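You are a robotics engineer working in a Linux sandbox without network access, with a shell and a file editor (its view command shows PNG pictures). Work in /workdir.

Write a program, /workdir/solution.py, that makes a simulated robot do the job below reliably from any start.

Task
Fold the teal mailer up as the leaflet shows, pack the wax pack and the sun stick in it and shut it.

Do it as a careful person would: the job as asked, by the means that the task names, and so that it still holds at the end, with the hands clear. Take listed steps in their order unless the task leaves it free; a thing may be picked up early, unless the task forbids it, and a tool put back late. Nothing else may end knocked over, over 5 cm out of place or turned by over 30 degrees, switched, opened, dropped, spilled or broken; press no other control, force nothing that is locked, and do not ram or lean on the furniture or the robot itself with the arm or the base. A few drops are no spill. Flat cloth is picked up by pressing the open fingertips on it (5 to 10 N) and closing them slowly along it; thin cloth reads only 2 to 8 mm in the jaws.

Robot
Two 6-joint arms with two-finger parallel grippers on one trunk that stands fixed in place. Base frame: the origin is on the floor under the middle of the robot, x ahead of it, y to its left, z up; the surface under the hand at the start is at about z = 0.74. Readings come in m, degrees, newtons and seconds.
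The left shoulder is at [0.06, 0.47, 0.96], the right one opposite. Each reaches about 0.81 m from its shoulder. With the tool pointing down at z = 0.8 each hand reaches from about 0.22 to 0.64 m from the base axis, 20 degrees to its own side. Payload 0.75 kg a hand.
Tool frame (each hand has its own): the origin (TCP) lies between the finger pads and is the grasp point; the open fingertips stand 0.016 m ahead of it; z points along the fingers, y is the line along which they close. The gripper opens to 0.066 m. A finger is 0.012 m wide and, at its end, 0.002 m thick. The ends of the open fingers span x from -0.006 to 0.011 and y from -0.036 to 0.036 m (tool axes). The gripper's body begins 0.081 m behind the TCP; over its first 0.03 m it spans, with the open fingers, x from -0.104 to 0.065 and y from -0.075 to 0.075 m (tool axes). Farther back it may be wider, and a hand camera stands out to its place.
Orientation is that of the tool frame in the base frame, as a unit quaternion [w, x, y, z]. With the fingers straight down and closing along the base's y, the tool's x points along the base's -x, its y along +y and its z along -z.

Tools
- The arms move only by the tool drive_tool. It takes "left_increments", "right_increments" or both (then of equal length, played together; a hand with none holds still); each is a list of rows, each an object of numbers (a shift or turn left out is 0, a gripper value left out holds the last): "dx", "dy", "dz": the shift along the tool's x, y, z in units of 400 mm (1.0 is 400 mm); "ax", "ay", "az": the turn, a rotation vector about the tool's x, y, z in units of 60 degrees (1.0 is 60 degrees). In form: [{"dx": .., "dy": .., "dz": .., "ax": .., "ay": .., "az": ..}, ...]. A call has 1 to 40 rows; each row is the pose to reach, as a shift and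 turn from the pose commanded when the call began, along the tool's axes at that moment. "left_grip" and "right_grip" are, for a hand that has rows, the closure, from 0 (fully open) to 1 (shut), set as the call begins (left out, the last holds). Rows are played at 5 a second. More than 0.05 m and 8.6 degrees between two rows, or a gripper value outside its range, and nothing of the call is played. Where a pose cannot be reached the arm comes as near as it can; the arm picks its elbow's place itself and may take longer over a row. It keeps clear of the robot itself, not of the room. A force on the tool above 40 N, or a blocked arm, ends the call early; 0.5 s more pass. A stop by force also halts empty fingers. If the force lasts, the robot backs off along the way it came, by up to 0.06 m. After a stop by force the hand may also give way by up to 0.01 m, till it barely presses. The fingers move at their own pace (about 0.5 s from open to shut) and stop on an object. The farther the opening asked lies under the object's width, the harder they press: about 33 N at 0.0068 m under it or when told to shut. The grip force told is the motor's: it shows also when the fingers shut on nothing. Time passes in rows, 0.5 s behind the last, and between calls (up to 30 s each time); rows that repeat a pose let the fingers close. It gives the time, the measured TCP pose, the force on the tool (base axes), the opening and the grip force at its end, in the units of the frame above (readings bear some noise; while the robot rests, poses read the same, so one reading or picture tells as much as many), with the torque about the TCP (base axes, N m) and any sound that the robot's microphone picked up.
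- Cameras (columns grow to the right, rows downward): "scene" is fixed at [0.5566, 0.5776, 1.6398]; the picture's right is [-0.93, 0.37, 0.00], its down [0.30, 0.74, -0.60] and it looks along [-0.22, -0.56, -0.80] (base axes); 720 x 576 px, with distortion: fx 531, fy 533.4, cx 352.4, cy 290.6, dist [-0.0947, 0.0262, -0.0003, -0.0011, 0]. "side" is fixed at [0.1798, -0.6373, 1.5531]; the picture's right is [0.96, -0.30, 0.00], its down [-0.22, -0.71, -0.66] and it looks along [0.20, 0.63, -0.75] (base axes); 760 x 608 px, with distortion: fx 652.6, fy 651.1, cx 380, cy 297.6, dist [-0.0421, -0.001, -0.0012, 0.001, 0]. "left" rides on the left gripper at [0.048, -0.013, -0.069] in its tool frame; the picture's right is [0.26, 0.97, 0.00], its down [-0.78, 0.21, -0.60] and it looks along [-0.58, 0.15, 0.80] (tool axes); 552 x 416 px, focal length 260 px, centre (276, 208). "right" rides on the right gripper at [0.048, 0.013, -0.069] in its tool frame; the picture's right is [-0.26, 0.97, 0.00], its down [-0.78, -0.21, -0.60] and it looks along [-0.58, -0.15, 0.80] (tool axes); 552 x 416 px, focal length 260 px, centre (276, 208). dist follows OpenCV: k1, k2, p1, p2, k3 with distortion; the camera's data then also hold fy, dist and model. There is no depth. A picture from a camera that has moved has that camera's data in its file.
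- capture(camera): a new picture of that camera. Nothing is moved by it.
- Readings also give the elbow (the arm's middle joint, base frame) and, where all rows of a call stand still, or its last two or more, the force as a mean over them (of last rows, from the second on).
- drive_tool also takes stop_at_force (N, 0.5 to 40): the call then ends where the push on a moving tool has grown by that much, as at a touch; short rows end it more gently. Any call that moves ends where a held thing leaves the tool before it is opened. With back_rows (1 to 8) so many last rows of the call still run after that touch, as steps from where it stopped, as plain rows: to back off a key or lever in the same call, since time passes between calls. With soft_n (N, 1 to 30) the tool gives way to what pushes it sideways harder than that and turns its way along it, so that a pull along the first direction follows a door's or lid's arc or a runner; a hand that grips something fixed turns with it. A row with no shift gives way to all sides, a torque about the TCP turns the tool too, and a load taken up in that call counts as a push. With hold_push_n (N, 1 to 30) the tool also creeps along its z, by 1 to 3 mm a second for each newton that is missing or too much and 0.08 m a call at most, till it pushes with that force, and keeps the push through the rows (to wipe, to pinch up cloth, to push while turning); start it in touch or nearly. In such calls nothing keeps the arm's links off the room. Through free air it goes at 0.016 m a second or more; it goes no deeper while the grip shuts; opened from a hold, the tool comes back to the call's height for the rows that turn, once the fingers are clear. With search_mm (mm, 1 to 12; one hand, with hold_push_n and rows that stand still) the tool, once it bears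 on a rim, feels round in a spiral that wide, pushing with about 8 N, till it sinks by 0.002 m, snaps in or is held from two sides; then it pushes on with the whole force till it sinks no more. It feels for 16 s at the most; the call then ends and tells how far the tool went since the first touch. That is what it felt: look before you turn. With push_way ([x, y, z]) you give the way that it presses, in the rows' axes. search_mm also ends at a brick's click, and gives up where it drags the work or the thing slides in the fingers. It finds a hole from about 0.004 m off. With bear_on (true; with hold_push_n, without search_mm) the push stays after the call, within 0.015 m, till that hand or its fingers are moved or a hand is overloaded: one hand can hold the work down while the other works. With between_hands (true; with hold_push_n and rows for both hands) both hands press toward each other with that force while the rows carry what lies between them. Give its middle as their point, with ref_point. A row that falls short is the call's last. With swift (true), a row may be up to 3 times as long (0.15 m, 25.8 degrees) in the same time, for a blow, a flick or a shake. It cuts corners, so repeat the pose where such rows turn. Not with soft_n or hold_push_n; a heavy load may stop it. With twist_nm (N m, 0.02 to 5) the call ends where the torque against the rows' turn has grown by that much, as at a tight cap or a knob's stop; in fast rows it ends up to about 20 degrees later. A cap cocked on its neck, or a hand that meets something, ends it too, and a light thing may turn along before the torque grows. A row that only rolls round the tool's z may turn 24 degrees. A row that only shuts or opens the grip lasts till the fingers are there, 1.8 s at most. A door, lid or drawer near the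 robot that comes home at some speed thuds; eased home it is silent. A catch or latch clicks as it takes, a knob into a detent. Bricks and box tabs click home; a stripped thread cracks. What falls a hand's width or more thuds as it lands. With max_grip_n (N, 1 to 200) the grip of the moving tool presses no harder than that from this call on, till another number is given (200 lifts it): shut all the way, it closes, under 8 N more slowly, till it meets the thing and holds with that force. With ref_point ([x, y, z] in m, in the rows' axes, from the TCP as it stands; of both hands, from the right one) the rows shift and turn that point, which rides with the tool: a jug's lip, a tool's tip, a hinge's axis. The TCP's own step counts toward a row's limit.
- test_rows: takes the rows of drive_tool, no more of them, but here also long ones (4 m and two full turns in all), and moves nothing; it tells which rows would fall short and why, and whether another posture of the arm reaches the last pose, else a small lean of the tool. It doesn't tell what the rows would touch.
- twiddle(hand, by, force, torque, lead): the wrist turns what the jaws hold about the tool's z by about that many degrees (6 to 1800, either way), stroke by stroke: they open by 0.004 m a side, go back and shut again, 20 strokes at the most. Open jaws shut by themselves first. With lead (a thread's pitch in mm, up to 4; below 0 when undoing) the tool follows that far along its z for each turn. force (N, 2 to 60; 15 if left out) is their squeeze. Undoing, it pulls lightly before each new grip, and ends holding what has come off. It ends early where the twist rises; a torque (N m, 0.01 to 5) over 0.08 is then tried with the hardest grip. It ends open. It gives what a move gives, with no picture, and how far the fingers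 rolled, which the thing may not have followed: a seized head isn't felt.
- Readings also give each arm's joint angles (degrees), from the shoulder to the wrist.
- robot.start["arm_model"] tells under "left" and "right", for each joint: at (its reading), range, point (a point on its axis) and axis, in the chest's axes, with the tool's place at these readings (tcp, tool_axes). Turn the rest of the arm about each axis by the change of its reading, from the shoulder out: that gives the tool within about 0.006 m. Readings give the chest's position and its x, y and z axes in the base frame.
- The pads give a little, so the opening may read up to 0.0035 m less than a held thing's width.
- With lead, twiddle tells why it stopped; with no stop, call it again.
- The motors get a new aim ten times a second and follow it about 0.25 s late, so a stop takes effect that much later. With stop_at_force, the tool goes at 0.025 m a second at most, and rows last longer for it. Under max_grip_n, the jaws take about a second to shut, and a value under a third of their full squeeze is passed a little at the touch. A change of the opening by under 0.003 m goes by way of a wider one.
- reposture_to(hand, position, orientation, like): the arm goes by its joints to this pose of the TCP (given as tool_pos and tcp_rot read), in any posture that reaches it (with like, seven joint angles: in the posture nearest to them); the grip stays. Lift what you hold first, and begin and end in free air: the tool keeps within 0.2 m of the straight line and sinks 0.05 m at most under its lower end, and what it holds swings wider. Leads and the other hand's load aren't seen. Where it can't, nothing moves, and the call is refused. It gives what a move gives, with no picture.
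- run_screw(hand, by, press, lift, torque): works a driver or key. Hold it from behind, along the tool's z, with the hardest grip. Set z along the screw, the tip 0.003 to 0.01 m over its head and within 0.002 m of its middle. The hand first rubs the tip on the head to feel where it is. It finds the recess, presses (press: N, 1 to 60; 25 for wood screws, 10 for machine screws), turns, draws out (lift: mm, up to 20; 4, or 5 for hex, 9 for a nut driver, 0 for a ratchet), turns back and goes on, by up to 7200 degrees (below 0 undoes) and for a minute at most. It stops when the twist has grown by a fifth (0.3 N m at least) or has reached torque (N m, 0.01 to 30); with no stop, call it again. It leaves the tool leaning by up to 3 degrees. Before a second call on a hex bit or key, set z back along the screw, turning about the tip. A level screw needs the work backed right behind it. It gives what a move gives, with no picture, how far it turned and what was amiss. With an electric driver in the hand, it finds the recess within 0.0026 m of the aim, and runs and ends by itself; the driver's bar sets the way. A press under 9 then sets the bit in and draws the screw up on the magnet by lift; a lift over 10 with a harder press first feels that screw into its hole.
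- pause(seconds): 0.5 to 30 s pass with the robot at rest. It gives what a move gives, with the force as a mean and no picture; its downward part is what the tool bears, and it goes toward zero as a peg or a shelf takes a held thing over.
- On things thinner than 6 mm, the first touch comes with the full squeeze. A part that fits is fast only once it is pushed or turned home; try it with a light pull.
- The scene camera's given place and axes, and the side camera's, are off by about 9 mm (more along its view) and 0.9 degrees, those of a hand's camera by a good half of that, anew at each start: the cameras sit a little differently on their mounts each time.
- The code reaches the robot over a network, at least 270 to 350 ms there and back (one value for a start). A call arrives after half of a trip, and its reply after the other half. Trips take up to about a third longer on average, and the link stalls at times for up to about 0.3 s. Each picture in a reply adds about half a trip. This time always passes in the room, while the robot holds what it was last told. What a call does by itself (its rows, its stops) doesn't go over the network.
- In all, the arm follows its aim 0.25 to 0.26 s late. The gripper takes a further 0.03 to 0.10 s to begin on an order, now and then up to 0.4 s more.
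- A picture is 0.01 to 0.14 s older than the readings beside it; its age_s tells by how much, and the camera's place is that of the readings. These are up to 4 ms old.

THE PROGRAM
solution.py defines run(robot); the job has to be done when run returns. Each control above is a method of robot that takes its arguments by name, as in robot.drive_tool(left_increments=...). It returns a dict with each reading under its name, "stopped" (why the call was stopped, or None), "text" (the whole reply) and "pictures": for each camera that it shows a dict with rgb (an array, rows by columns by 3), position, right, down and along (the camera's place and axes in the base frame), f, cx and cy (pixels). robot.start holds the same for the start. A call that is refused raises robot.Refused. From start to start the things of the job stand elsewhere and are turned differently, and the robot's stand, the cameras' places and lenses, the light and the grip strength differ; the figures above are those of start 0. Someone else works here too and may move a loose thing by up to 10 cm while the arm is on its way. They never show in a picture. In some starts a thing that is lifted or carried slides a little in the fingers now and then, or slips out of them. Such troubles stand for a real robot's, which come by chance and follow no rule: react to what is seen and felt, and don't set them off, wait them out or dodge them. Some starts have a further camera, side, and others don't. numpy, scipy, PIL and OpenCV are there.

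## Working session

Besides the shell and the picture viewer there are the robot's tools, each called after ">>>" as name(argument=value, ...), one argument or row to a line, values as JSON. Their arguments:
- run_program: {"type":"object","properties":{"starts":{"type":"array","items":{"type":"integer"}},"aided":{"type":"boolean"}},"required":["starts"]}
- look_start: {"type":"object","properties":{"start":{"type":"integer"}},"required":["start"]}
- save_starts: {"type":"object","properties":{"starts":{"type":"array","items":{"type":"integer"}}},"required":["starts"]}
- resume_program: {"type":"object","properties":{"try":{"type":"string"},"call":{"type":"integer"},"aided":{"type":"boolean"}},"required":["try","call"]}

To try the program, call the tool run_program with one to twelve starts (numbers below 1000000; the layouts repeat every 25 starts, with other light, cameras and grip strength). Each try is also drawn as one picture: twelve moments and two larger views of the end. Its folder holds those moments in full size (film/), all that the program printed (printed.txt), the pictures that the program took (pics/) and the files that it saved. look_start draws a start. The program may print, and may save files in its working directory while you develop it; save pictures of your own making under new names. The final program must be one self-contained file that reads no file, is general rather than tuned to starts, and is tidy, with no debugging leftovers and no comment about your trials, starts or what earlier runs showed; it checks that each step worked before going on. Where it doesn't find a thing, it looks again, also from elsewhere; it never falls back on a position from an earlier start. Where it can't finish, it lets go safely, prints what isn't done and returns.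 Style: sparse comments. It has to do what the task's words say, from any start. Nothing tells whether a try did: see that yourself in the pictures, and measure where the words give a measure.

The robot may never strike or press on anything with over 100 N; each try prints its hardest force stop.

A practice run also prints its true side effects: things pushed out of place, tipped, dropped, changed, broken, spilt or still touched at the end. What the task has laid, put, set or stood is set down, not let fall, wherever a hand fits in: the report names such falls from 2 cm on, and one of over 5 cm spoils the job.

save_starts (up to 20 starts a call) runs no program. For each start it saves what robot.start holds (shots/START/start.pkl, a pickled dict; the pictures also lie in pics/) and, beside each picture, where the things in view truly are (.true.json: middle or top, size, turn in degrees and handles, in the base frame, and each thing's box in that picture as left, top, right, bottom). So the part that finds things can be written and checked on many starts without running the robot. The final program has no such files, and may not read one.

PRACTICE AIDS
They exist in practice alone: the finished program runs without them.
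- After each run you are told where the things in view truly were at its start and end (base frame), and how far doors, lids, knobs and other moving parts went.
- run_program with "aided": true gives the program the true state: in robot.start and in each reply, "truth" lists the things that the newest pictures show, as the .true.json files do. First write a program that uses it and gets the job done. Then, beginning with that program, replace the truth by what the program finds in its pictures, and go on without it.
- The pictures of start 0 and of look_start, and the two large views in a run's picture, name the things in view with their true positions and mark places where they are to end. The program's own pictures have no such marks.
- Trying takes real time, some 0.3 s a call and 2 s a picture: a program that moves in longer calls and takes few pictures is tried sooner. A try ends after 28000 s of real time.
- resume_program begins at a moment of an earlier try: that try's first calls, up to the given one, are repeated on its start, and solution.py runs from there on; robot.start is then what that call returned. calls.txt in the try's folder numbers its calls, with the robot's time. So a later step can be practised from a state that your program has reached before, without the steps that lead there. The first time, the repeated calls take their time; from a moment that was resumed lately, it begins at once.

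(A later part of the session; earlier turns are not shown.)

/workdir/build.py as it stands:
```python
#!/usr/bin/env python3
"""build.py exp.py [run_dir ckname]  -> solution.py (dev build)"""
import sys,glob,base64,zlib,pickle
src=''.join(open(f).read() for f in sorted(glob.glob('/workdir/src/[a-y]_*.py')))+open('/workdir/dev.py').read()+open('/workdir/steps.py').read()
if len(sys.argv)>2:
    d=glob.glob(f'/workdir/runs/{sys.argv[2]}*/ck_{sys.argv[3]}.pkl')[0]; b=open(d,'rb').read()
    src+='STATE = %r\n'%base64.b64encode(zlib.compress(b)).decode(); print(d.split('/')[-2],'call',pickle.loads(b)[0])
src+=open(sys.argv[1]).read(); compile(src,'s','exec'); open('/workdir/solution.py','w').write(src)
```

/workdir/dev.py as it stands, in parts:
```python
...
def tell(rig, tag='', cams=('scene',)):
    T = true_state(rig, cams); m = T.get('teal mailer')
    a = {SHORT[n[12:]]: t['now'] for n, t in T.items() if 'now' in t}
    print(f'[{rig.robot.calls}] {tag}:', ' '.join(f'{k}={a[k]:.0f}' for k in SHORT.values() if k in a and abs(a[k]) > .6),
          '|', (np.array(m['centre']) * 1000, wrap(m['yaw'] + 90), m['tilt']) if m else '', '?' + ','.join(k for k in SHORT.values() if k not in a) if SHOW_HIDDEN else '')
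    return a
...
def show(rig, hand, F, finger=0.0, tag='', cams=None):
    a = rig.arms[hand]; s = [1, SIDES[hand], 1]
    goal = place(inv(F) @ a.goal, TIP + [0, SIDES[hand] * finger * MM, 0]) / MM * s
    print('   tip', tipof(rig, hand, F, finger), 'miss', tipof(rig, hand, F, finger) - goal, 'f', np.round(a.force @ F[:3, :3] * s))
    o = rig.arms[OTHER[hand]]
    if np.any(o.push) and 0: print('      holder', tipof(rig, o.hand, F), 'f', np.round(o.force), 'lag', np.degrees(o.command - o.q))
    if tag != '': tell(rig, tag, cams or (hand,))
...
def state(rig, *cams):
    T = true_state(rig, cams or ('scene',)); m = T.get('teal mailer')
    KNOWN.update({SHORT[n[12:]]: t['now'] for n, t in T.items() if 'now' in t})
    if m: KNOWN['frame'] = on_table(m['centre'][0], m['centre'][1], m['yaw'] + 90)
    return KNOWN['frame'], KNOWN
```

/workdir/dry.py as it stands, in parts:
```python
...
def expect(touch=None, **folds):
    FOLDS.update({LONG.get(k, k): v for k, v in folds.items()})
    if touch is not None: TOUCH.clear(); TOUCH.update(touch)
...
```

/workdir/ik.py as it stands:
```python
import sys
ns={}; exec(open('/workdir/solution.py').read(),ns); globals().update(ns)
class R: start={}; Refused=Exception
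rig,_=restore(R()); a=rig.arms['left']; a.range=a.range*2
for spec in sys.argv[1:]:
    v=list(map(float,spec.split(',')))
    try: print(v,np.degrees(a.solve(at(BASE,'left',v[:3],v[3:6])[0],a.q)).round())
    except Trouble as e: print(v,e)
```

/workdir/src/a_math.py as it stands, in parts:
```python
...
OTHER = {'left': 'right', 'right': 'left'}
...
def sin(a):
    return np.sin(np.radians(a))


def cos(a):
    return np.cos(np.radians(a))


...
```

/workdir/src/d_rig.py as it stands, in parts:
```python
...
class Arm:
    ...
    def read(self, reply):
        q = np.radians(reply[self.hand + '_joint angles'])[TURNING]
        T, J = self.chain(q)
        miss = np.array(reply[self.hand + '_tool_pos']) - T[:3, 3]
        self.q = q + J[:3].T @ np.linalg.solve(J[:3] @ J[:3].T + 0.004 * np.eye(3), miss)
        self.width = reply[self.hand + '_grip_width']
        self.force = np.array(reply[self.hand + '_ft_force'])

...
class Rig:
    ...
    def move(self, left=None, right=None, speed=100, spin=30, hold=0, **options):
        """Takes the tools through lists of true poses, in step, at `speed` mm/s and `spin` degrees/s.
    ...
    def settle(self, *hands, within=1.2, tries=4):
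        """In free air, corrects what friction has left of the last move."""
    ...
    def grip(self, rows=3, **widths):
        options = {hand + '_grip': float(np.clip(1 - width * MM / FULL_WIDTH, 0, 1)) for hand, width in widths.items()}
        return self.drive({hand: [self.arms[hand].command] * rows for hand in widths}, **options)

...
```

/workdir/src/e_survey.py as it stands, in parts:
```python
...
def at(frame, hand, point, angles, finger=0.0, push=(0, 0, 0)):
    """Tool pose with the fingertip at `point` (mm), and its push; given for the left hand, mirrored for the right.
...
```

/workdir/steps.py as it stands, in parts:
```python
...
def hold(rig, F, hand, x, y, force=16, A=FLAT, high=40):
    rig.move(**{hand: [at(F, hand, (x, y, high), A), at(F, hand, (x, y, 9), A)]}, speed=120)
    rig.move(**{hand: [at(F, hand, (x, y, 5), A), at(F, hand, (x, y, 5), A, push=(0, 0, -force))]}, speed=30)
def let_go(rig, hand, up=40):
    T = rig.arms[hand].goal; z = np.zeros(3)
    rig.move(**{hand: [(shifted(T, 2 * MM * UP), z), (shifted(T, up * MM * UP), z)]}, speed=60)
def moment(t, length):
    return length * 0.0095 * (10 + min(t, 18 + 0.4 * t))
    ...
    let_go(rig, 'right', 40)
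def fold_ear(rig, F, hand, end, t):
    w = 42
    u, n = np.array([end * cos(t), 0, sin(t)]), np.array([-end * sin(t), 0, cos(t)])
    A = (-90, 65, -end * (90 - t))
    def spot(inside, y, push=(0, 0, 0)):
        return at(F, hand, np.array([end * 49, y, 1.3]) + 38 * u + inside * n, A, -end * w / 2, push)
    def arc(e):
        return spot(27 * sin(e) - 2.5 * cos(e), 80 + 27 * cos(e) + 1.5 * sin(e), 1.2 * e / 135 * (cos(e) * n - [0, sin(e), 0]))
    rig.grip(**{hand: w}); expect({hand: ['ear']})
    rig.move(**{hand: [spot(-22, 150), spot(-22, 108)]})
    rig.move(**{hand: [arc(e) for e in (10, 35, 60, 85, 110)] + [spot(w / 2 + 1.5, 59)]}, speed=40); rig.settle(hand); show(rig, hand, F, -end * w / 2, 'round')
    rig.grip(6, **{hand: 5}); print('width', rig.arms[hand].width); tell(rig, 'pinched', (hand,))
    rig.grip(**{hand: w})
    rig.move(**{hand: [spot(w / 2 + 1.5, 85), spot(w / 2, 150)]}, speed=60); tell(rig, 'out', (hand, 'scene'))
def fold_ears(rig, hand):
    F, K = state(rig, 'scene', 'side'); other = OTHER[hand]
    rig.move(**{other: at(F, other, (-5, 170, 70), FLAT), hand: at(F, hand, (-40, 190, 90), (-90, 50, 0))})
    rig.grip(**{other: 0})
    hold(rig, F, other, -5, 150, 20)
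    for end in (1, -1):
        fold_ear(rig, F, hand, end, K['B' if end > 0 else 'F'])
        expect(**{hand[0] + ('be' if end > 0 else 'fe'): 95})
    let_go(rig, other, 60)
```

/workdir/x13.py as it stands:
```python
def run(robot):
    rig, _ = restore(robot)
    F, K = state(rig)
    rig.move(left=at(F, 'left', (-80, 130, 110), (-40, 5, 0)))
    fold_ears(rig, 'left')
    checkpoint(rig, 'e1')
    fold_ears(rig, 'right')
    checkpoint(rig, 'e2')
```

```bash
cd /workdir && python3 ik.py 340,150,40,-94,65,9 340,60,40,-94,65,9 340,150,40,-90,65,9 340,150,40,-90,55,9 340,150,40,-105,65,9 340,110,40,-100,65,9 380,150,40,-90,65,9 460,150,40,-90,65,-12 460,60,40,-90,65,-12 340,150,40,-80,65,9  340,60,40,-80,65,9
```

```text
[340.0, 150.0, 40.0, -94.0, 65.0, 9.0] [  22.   38.  124.  102.   62. -172.]
[340.0, 60.0, 40.0, -94.0, 65.0, 9.0] [  35.   41.  114.  110.   56. -166.]
[340.0, 150.0, 40.0, -90.0, 65.0, 9.0] [  23.   37.  127.  108.   61. -175.]
[340.0, 150.0, 40.0, -90.0, 55.0, 9.0] [  26.   31.  126.  102.   49. -165.]
[340.0, 150.0, 40.0, -105.0, 65.0, 9.0] [  20.   40.  116.   87.   66. -166.]
[340.0, 110.0, 40.0, -100.0, 65.0, 9.0] [  27.   40.  116.   97.   62. -166.]
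[380.0, 150.0, 40.0, -90.0, 65.0, 9.0] [  20.   39.  118.  102.   61. -168.]
[460.0, 150.0, 40.0, -90.0, 65.0, -12.0] [  16.   46.   99.   91.   62. -133.]
[460.0, 60.0, 40.0, -90.0, 65.0, -12.0] [  27.   50.   90.   96.   55. -126.]
[340.0, 150.0, 40.0, -80.0, 65.0, 9.0] [ 26.  35. 133. 124.  60. 179.]
[340.0, 60.0, 40.0, -80.0, 65.0, 9.0] [  40.   38.  122.  134.   52. -176.]
```

```bash
cd /workdir && sed -i 's/A = (-90, 65, -end \* (90 - t))/A = (-90, 64, -8) if end > 0 else (-95, 62, 0)/' steps.py && ./build.py x13.py 024 f && ./dry.py 0.406 -0.002 -4 B=75 Lid=6 F=81| grep '!'
```

```text
024_start6 call 171
  !fold_ear:781 l:finger-back 1.1 5; l:finger-left wing 1.7 5
  !fold_ear:781 l:finger-front 0.8 0
  !fold_ear:781 r:finger-back 1.1 5; r:finger-right wing 1.6 5
  !fold_ear:781 r:finger-front 0.8 0
```

>>> resume_program(
  try="runs/024_start6",
  call=171,
  aided=true,
)

```text
start 6: the program ran to its end; ended at 390 s after 72 calls; force stops 0; side effects: none; picture: runs/025_start6/film.png
truly, at the start (base frame, m): teal mailer middle [0.37, 0.003, 0.741], turned -113.0 degrees; wax pack middle [0.418, 0.376, 0.75], turned -17.0 degrees; teal mailer inside top [0.373, 0.001, 0.743], turned -113.0 degrees; sun stick middle [0.482, -0.311, 0.749], turned -20.0 degrees; teal mailer right outer wall middle [0.325, -0.103, 0.741], turned to -0.0 degrees (shut 90.0, open 0.0); teal mailer right wall top middle [0.312, -0.135, 0.741], turned to -0.0 degrees (shut 90.0, open 0.0); teal mailer right back ear middle [0.403, -0.121, 0.741], turned to 0.0 degrees (shut 90.0, open 0.0); teal mailer right inner wall middle [0.298, -0.167, 0.741], turned to -0.0 degrees (shut 90.0, open 0.0); teal mailer right front ear middle [0.258,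 -0.06, 0.741], turned to -0.0 degrees (shut 90.0, open 0.0); teal mailer back wall middle [0.444, -0.029, 0.741], turned to -0.0 degrees (shut 90.0, open 0.0); teal mailer right lid wing middle [0.479, -0.147, 0.741], turned to 0.0 degrees (shut 90.0, open 0.0); teal mailer front wall middle [0.296, 0.034, 0.741], turned to 0.0 degrees (shut 90.0, open 0.0); teal mailer left front ear middle [0.336, 0.127, 0.741], turned to -0.0 degrees (shut 90.0, open 0.0); teal mailer lid middle [0.517, -0.059, 0.741], turned to -0.0 degrees (shut 90.0, open 0.0); teal mailer left outer wall middle [0.414, 0.109, 0.741], turned to -0.0 degrees (shut 90.0, open 0.0); teal mailer left wall top middle [0.428, 0.141, 0.741], turned to -0.0 degrees (shut 90.0, open 0.0)
truly, at the end (base frame, m): teal mailer middle [0.437, -0.005, 0.742], turned -95.0 degrees; wax pack middle [0.418, 0.376, 0.75], turned -17.0 degrees; teal mailer inside top [0.441, -0.006, 0.743], turned -95.0 degrees; sun stick middle [0.482, -0.311, 0.749], turned -20.0 degrees; teal mailer right front ear middle [0.381, -0.101, 0.772], turned to 16.2 degrees (shut 90.0, open 0.0); teal mailer left wall top middle [0.45, 0.144, 0.742], turned to -0.3 degrees (shut 90.0, open 0.0); teal mailer left inner wall middle [0.453, 0.178, 0.742], turned to 1.3 degrees (shut 90.0, open 0.0); teal mailer left front ear middle [0.396, 0.1, 0.772], turned to 9.2 degrees (shut 90.0, open 0.0); teal mailer left outer wall middle [0.447, 0.109, 0.742], turned to 0.0 degrees (shut 90.0, open 0.0); teal mailer left back ear middle [0.496, 0.091, 0.772], turned to 6.6 degrees (shut 90.0, open 0.0); teal mailer left lid wing middle [0.501, 0.084, 0.851], turned to 11.2 degrees (shut 90.0, open 0.0); teal mailer right wall top middle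 [0.424, -0.155, 0.742], turned to 1.2 degrees (shut 90.0, open 0.0); teal mailer right inner wall middle [0.422, -0.188, 0.743], turned to 1.2 degrees (shut 90.0, open 0.0); teal mailer right outer wall middle [0.427, -0.12, 0.742], turned to 0.0 degrees (shut 90.0, open 0.0); teal mailer right back ear middle [0.478, -0.11, 0.772], turned to 9.8 degrees (shut 90.0, open 0.0); teal mailer front wall middle [0.383, -0.001, 0.772], turned to 80.9 degrees (shut 90.0, open 0.0)
truly, parts that move: teal mailer right outer wall turns from 90 (shut) to 0 (open) degrees: -0 at the start, -6.5 to 1.9 on the way, 0 at the end; teal mailer right wall top turns from 90 (shut) to 0 (open) degrees: -0 at the start, -1.3 to 2.5 on the way, 1.2 at the end; teal mailer right back ear turns from 90 (shut) to 0 (open) degrees: 0 at the start, -6.8 to 23.9 on the way, 9.8 at the end; teal mailer right inner wall turns from 90 (shut) to 0 (open) degrees: -0 at the start, -0 to 1.5 on the way, 1.2 at the end; teal mailer right front ear turns from 90 (shut) to 0 (open) degrees: -0 at the start, -8.9 to 21.6 on the way, 16.2 at the end; teal mailer back wall turns from 90 (shut) to 0 (open) degrees: -0 at the start, -0 to 116.9 on the way, 81.8 at the end; teal mailer right lid wing turns from 90 (shut) to 0 (open) degrees: 0 at the start, -3.7 to 0.2 on the way, -1.3 at the end; teal mailer front wall turns from 90 (shut) to 0 (open) degrees: 0 at the start, 0 to 141 on the way, 80.9 at the end
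   tip [39.4 62.3 42.9] miss [ 2.3  3.3 -1. ] f [10. -1. -6.]
[187] round: B=113 Lid=6 lbe=19 lo=-7 lt=2 lw=11 rfe=-1 rbe=-7 ro=2 rt=-1 ri=1 rw=-1 | (array([404.,  -2., 744.]), -4.0, 2) 
width 0.0055
[189] pinched: B=104 Lid=6 lbe=12 lo=-1 lt=1 lw=11 rfe=-1 rbe=-7 rt=-1 ri=1 rw=-1 | (array([404.,  -2., 742.]), -4.0, 0) 
[193] out: lfe=-1 lbe=9 lt=1 li=1 lw=11 rfe=-1 rbe=-7 rt=-1 ri=2 rw=-1 | (array([401.,  -2., 742.]), -3.0, 0) 
   tip [-33.8  59.1  42.5] miss [-0.9  0.1  0.1] f [-1. -1. -5.]
[201] round: F=101 lfe=19 lbe=9 lo=-1 lt=1 li=1 rfe=-1 rbe=-7 rt=-1 ri=2 rw=-1 | (array([421.,  -8., 743.]), -10.0, 1) 
width 0.0047
[203] pinched: F=88 lfe=12 lbe=9 lt=1 lw=11 rfe=-1 rbe=-7 rt=-1 ri=2 rw=-1 | (array([421.,  -8., 742.]), -10.0, 0) 
[207] out: F=81 lfe=11 lbe=9 lt=1 li=1 rfe=-1 rbe=-7 rt=-1 ri=2 rw=-1 | (array([421.,  -8., 741.]), -10.0, 0) 
checkpoint e1 call 208
   tip [41.9 61.2 43.8] miss [ 4.8  2.2 -0. ] f [ 1.  5. -5.]
[222] round: B=110 Lid=6 lfe=11 lbe=7 lo=-1 lt=2 li=1 lw=11 rbe=20 ro=-6 rw=-1 | (array([420.,  -6., 748.]), -10.0, 2) 
width 0.0053
[224] pinched: B=101 Lid=6 lfe=11 lbe=7 lt=-1 li=1 lw=11 rbe=14 rw=-1 | (array([420.,  -7., 742.]), -10.0, 0) 
[228] out: lfe=11 lbe=7 li=1 lw=11 rfe=-1 rbe=10 rt=1 ri=1 rw=-1 | (array([419.,  -6., 742.]), -11.0, 0) 
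   tip [-34.8  58.3  42.8] miss [-2.  -0.7  0.4] f [ 3. -6. -6.]
[236] round: F=102 lfe=9 lbe=7 li=1 lw=11 rfe=21 rbe=10 ro=-2 rt=1 ri=1 | (array([437.,  -5., 743.]), -5.0, 1) 
width 0.0057
[238] pinched: F=88 lfe=9 lbe=7 lt=-1 li=1 lw=11 rfe=17 rbe=10 rt=1 ri=1 | (array([437.,  -5., 742.]), -5.0, 0) 
[242] out: lfe=9 lbe=7 lt=-1 li=1 lw=11 rfe=16 rbe=10 rt=1 ri=1 rw=-1 | (array([437.,  -5., 742.]), -5.0, 0) 
checkpoint e2 call 243
```

```bash
cd /workdir && python3 - <<'EOF'
s=open('steps.py').read()
i=s.index('def fold_ear('); j=s.index('def fold_ears')
s=s[:i]+'''def fold_ear(rig, F, hand, end, t):
    u, n = np.array([end * cos(t), 0, sin(t)]), np.array([-end * sin(t), 0, cos(t)])
    def spot(inside, y, e=0, push=(0, 0, 0)):
        return at(F, hand, np.array([end * 49, y, 1.3]) + 15 * u + inside * n, (-90 + end * np.interp(e, (80, 150), (0, 20)), 58, -90), 33, push)
    def arc(e, s=33):
        return spot(s * sin(e) - 1.3 * cos(e) - 5 * np.tanh(3 * cos(e)), 80 + s * cos(e) + 1.3 * sin(e), e, moment(e, 58) / s * (cos(e) * n - [0, sin(e), 0]))
    expect({hand: ['ear']})
    rig.move(**{hand: [spot(-24, 150), spot(-24, 115)]}); rig.settle(hand, within=2)
    for es in ((0, 20, 45), (70, 95), (120, 145, 160, 172)):
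        rig.move(**{hand: [arc(e) for e in es]}, speed=40); show(rig, hand, F, 33, es[-1])
    rig.move(**{hand: [arc(e) for e in (150, 120, 90)] + [spot(30, 150)]}, speed=80); tell(rig, 'out', (hand, 'scene'))
'''+s[j:]
s=s.replace("hand: at(F, hand, (-40, 190, 90), (-90, 50, 0))})\n    rig.grip(**{other: 0})","hand: at(F, hand, (-40, 190, 70), (-90, 50, -90))})\n    rig.grip(**{other: 0, hand: 66})")
s=s.replace("        fold_ear(rig, F, hand, end, K","        F, K = state(rig, hand, 'scene')\n        fold_ear(rig, F, hand, end, K")
open('steps.py','w').write(s)
EOF
./build.py x13.py 024 f && ./dry.py 0.406 -0.002 -4 B=75 Lid=6 F=81| grep '!'
```

```text
024_start6 call 171
  !fold_ear:777 l:finger-left wing 0.1 8
  !fold_ear:779 l:finger-left wing 0.6 0
  !fold_ear:779 l:stalk-left wing 2.9 5; l:finger-back 3.2 6; l:finger-lid 3.6 6; l:finger-left wing 5.0 6
  !fold_ear:780 l:stalk-left wing 6.8 0
  !fold_ear:779 l:stalk-left wing 4.8 4
  !fold_ear:779 l:stalk-left wing 0.1 4; l:stalk-lid 1.3 5; l:finger-front 4.8 5
  !fold_ear:780 l:stalk-left wing 0.5 1
  !fold_ear:777 r:finger-right wing 0.6 8
  !fold_ear:779 r:finger-right wing 0.5 3
  !fold_ear:779 r:stalk-right wing 2.6 5; r:finger-lid 3.5 6; r:finger-back 2.8 6; r:finger-right wing 5.9 6
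  !fold_ear:779 r:finger-front 6.6 0
  !fold_ear:779 r:stalk-right wing 4.7 4
  !fold_ear:779 r:stalk-right wing 0.5 4; r:stalk-lid 0.7 5; r:finger-front 4.8 6
  !fold_ear:780 r:stalk-right wing 0.7 1
```

>>> resume_program(
  try="runs/024_start6",
  call=171,
  aided=true,
)

```text
start 6: the program ran to its end; ended at 375 s after 71 calls; force stops 0; side effects: none; picture: runs/026_start6/film.png
truly, at the start (base frame, m): teal mailer middle [0.37, 0.003, 0.741], turned -113.0 degrees; wax pack middle [0.418, 0.376, 0.75], turned -17.0 degrees; teal mailer inside top [0.373, 0.001, 0.743], turned -113.0 degrees; sun stick middle [0.482, -0.311, 0.749], turned -20.0 degrees; teal mailer right outer wall middle [0.325, -0.103, 0.741], turned to -0.0 degrees (shut 90.0, open 0.0); teal mailer right wall top middle [0.312, -0.135, 0.741], turned to -0.0 degrees (shut 90.0, open 0.0); teal mailer right back ear middle [0.403, -0.121, 0.741], turned to 0.0 degrees (shut 90.0, open 0.0); teal mailer right inner wall middle [0.298, -0.167, 0.741], turned to -0.0 degrees (shut 90.0, open 0.0); teal mailer right front ear middle [0.258, -0.06, 0.741], turned to -0.0 degrees (shut 90.0, open 0.0); teal mailer back wall middle [0.444, -0.029, 0.741], turned to -0.0 degrees (shut 90.0, open 0.0); teal mailer right lid wing middle [0.479, -0.147, 0.741], turned to 0.0 degrees (shut 90.0, open 0.0); teal mailer front wall middle [0.296, 0.034, 0.741], turned to 0.0 degrees (shut 90.0, open 0.0); teal mailer left front ear middle [0.336, 0.127, 0.741], turned to -0.0 degrees (shut 90.0, open 0.0); teal mailer lid middle [0.517, -0.059, 0.741], turned to -0.0 degrees (shut 90.0, open 0.0); teal mailer left outer wall middle [0.414, 0.109, 0.741], turned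 to -0.0 degrees (shut 90.0, open 0.0); teal mailer left wall top middle [0.428, 0.141, 0.741], turned to -0.0 degrees (shut 90.0, open 0.0)
truly, at the end (base frame, m): teal mailer middle [0.356, -0.001, 0.747], turned -95.0 degrees; wax pack middle [0.418, 0.376, 0.75], turned -17.0 degrees; teal mailer inside top [0.36, -0.002, 0.749], turned -95.0 degrees; sun stick middle [0.482, -0.311, 0.749], turned -20.0 degrees; teal mailer right wall top middle [0.343, -0.15, 0.745], turned to 1.4 degrees (shut 90.0, open 0.0); teal mailer right front ear middle [0.296, -0.095, 0.784], turned to 18.9 degrees (shut 90.0, open 0.0); teal mailer right outer wall middle [0.346, -0.116, 0.749], turned to -9.9 degrees (shut 90.0, open 0.0); teal mailer right inner wall middle [0.34, -0.184, 0.743], turned to 1.4 degrees (shut 90.0, open 0.0); teal mailer left wall top middle [0.368, 0.148, 0.742], turned to -0.1 degrees (shut 90.0, open 0.0); teal mailer left lid wing middle [0.413, 0.095, 0.85], turned to 17.7 degrees (shut 90.0, open 0.0); teal mailer left inner wall middle [0.371, 0.182, 0.742], turned to 1.4 degrees (shut 90.0, open 0.0); teal mailer right back ear middle [0.401, -0.105, 0.783], turned to -4.1 degrees (shut 90.0, open 0.0); teal mailer left front ear middle [0.324, 0.087, 0.777], turned to 81.7 degrees (shut 90.0, open 0.0); teal mailer left outer wall middle [0.365, 0.113, 0.742], turned to 3.6 degrees (shut 90.0, open 0.0); teal mailer left back ear middle [0.414, 0.097, 0.77], turned to 6.1 degrees (shut 90.0, open 0.0); teal mailer right lid wing middle [0.404, -0.093, 0.863], turned to 1.3 degrees (shut 90.0, open 0.0)
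truly, parts that move: teal mailer right outer wall turns from 90 (shut) to 0 (open) degrees: -0 at the start, -18.8 to 0.4 on the way, -9.9 at the end; teal mailer right wall top turns from 90 (shut) to 0 (open) degrees: -0 at the start, -2 to 1.8 on the way, 1.4 at the end; teal mailer right back ear turns from 90 (shut) to 0 (open) degrees: 0 at the start, -12.9 to 0 on the way, -4.1 at the end; teal mailer right inner wall turns from 90 (shut) to 0 (open) degrees: -0 at the start, -0.4 to 1.5 on the way, 1.4 at the end; teal mailer right front ear turns from 90 (shut) to 0 (open) degrees: -0 at the start, -1 to 46 on the way, 18.9 at the end; teal mailer back wall turns from 90 (shut) to 0 (open) degrees: -0 at the start, -0 to 111.8 on the way, 80.8 at the end; teal mailer right lid wing turns from 90 (shut) to 0 (open) degrees: 0 at the start, -4.1 to 10.6 on the way, 1.3 at the end; teal mailer front wall turns from 90 (shut) to 0 (open) degrees: 0 at the start, 0 to 81.1 on the way, 71.7 at the end
t=1 li=1 lw=14 rfe=-1 rbe=-7 rt=-1 ri=1 | (array([404.,  -2., 742.]), -4.0, 0) 
   tip [22.9 80.  24.5] miss [ 3.1  1.5 -0.1] f [ 9. -3. -5.]
[188] 95: B=108 Lid=6 lbe=6 lt=1 lw=14 rfe=-1 rbe=-7 rt=-1 ri=1 rw=-1 | (array([390.,  -2., 742.]), 1.0, 0) 
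   tip [50.4 53.1 17.7] miss [ 8.   5.6 -0.9] f [-5.  5.  5.]
[190] 172: B=111 Lid=6 lbe=8 lo=-1 lt=1 lw=14 rfe=-1 rbe=-7 rt=-1 ri=1 rw=-1 | (array([388.,  -2., 742.]), 2.0, 0) 
[193] out: lfe=-1 lbe=6 lt=1 li=1 lw=14 rfe=-1 rbe=-7 ri=1 rw=-1 | (array([381.,  -2., 742.]), 5.0, 0) 
   tip [-35.5 101.9  19.1] miss [-1.5 -2.4  0.2] f [-6.  5.  4.]
[199] 45: F=81 lfe=53 lbe=6 lt=1 li=1 lw=14 rfe=-1 rbe=-7 ri=1 | (array([381.,  -2., 742.]), 5.0, 0) 
   tip [-19.2  76.9  20.2] miss [-1.7 -1.6 -1.4] f [-7.  5.  4.]
[201] 95: F=81 B=83 lfe=101 lbe=6 lt=1 lw=14 rfe=-1 rbe=-7 ri=1 | (array([381.,  -2., 742.]), 4.0, 0) 
   tip [-34.7  49.5  17.6] miss [ 5.9  2.  -0.2] f [ 7. -1. -4.]
[203] 172: F=74 B=71 lfe=156 lbe=6 lt=1 lw=40 rfe=-1 rbe=-7 rt=-1 ri=1 | (array([381.,  -2., 741.]), 4.0, 0) 
[206] out: lfe=82 lbe=6 lt=1 li=1 lw=18 rfe=-1 rbe=-7 rt=-1 ri=1 rw=-1 | (array([381.,  -2., 742.]), 4.0, 0) 
checkpoint e1 call 207
   tip [ 45.1 113.8  19. ] miss [ 9.2  9.5 -1.3] f [12.  2. -6.]
[222] 45: B=88 lfe=82 lbe=6 lo=3 lt=2 li=1 lw=18 rbe=-1 ro=-3 rw=-4 | (array([374.,  -2., 753.]), 2.0, 6) 
   tip [36.  93.3 24.2] miss [16.3 14.9 -0.4] f [11.  4. -4.]
[224] 95: B=88 lfe=82 lbe=6 lo=3 lt=7 li=1 lw=18 rbe=-3 ro=-19 rt=-2 rw=-1 | (array([365.,   0., 766.]), -1.0, 11) 
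   tip [73.4 75.7 25.6] miss [31.  28.2  7. ] f [-6. 17. 10.]
[226] 172: B=62 Lid=6 lfe=82 lbe=9 lo=6 lt=12 li=2 lw=18 rbe=-13 ro=-16 rw=-3 | (array([361.,   5., 783.]), -3.0, 19) 
[229] out: B=83 lfe=82 lbe=6 lo=3 li=2 lw=18 rbe=-4 ro=-8 rt=2 ri=2 rw=2 | (array([355.,  -1., 746.]), -5.0, 3) 
   tip [-37.  102.3  19.4] miss [-3.  -1.9  0.5] f [-6.  4.  4.]
[234] 45: F=74 lfe=82 lbe=6 lo=3 lt=1 li=2 rfe=28 rbe=-4 ro=-12 rt=2 ri=2 rw=2 | (array([355.,  -1., 750.]), -5.0, 5) 
   tip [-20.4  75.8  23.1] miss [-2.8 -2.6  1.6] f [-4.  4.  4.]
[236] 95: F=72 B=83 lfe=82 lbe=6 lo=3 li=2 rfe=19 rbe=-4 ro=-11 rt=1 rw=2 | (array([355.,  -1., 748.]), -5.0, 4) 
   tip [-32.5  50.2  18. ] miss [8.2 2.7 0.2] f [ 5.  4. -0.]
[238] 172: F=72 B=81 lfe=82 lbe=6 lo=4 li=2 rfe=19 rbe=-4 ro=-10 rt=1 rw=11 | (array([356.,  -1., 747.]), -5.0, 4) 
[241] out: lfe=82 lbe=6 lo=4 li=2 lw=18 rfe=19 rbe=-4 ro=-10 rt=1 ri=1 rw=1 | (array([356.,  -1., 748.]), -5.0, 4) 
checkpoint e2 call 242
```

```bash
cd /workdir && python3 - <<'EOF'
s=open('steps.py').read()
i=s.index('def fold_ear(')
s=s[:i]+'''IN = (0, 10, 180)
def fold_ear(rig, F, hand, end, t):
    u, n = np.array([end * cos(t), 0, sin(t)]), np.array([-end * sin(t), 0, cos(t)])
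    def spot(inside, y, e=0, push=(0, 0, 0), r=17):
        A = (-90 + end * np.interp(e, (20, 80, 150), (-8, 0, 20)), 50, -end * np.interp(e, (20, 80), (102, 90)))
        return at(F, hand, np.array([end * 49, y, 1.3]) + r * u + inside * n, A, 0, push)
    def arc(e, s=33):
        return spot(s * sin(e) - 1.3 * cos(e) - 5 * np.tanh(3 * cos(e)), 80 + s * cos(e) + 1.3 * sin(e), e, moment(e, 58) / s * (cos(e) * n - [0, sin(e), 0]))
    rig.move(**{hand: spot(10, 190, 50, r=90)}, spin=45)
    expect({hand: ['ear']})
    rig.move(**{hand: [spot(-22, 150, r=25), spot(-22, 115)]}); rig.settle(hand, within=2)
    for es in ((0, 20, 45, 70, 95), (120, 145, 162, 176)):
        rig.move(**{hand: [arc(e) for e in es]}, speed=40); show(rig, hand, F, 0, es[-1], (hand, OTHER[hand]))
    rig.move(**{hand: [arc(e) for e in (150, 120, 90)] + [spot(30, 150, 50, r=25), spot(20, 190, 50, r=90)]}, speed=80); tell(rig, 'out', (hand, 'scene'))
def hold_inside(rig, F, hand, force=22):
    rig.move(**{hand: at(F, hand, (-40, 200, 110), (-30, 10, 120))}, spin=45)
    rig.move(**{hand: at(F, hand, (-10, 120, 85), IN)}, spin=45)
    hold(rig, F, hand, -3, 40, force, IN, 80)
def leave_inside(rig, F, hand):
    let_go(rig, hand, 80)
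    rig.move(**{hand: at(F, hand, (-20, 200, 100), IN)})
def fold_ears(rig, hand):
    F, K = state(rig, 'scene', 'side'); other = OTHER[hand]
    rig.move(**{hand: at(F, hand, (-30, 200, 100), (-90, 40, -90))}, spin=45)
    hold_inside(rig, F, other)
    for end in (1, -1):
        F, K = state(rig, hand, 'scene')
        fold_ear(rig, F, hand, end, K['B' if end > 0 else 'F'])
        expect(**{hand[0] + ('be' if end > 0 else 'fe'): 90})
    leave_inside(rig, F, other)
'''
open('steps.py','w').write(s)
EOF
./build.py x13.py 024 f && ./dry.py 0.406 -0.002 -4 B=80 Lid=6 F=81| grep '!'
```

```text
024_start6 call 171
  !fold_ear:780 l:rail-left wing 3.8 6
  !fold_ear:782 l:rail-left wing 1.4 5
  !fold_ear:782 hands 22.6 (('rail'), ('rail')); l:finger-left wing 0.8 6; l:finger-back 0.6 6; l:rail-left wing 3.7 6
  !fold_ear:782 l:cam-left wing 6.6 3; hands 18.9 (('rail'), ('rail')); l:finger-front 0.5 5
  !fold_ear:783 l:cam-left wing 3.3 0; hands 24.7 (('rail'), ('rail'))
  !fold_ear:780 r:rail-right wing 3.9 6
  !fold_ear:782 r:rail-right wing 1.8 5
  !fold_ear:782 hands 22.8 (('rail'), ('rail')); r:finger-back 0.3 6; r:finger-right wing 1.3 6; r:rail-right wing 3.0 6
  !fold_ear:780 right platform 6.9 stalk
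  !fold_ear:782 hands 19.9 (('rail'), ('rail')); r:finger-front 0.6 6
  !fold_ear:783 r:cam-right wing 3.6 0; hands 24.8 (('rail'), ('rail'))
  !let_go:704 l:finger-left front ear 4.7 0
```

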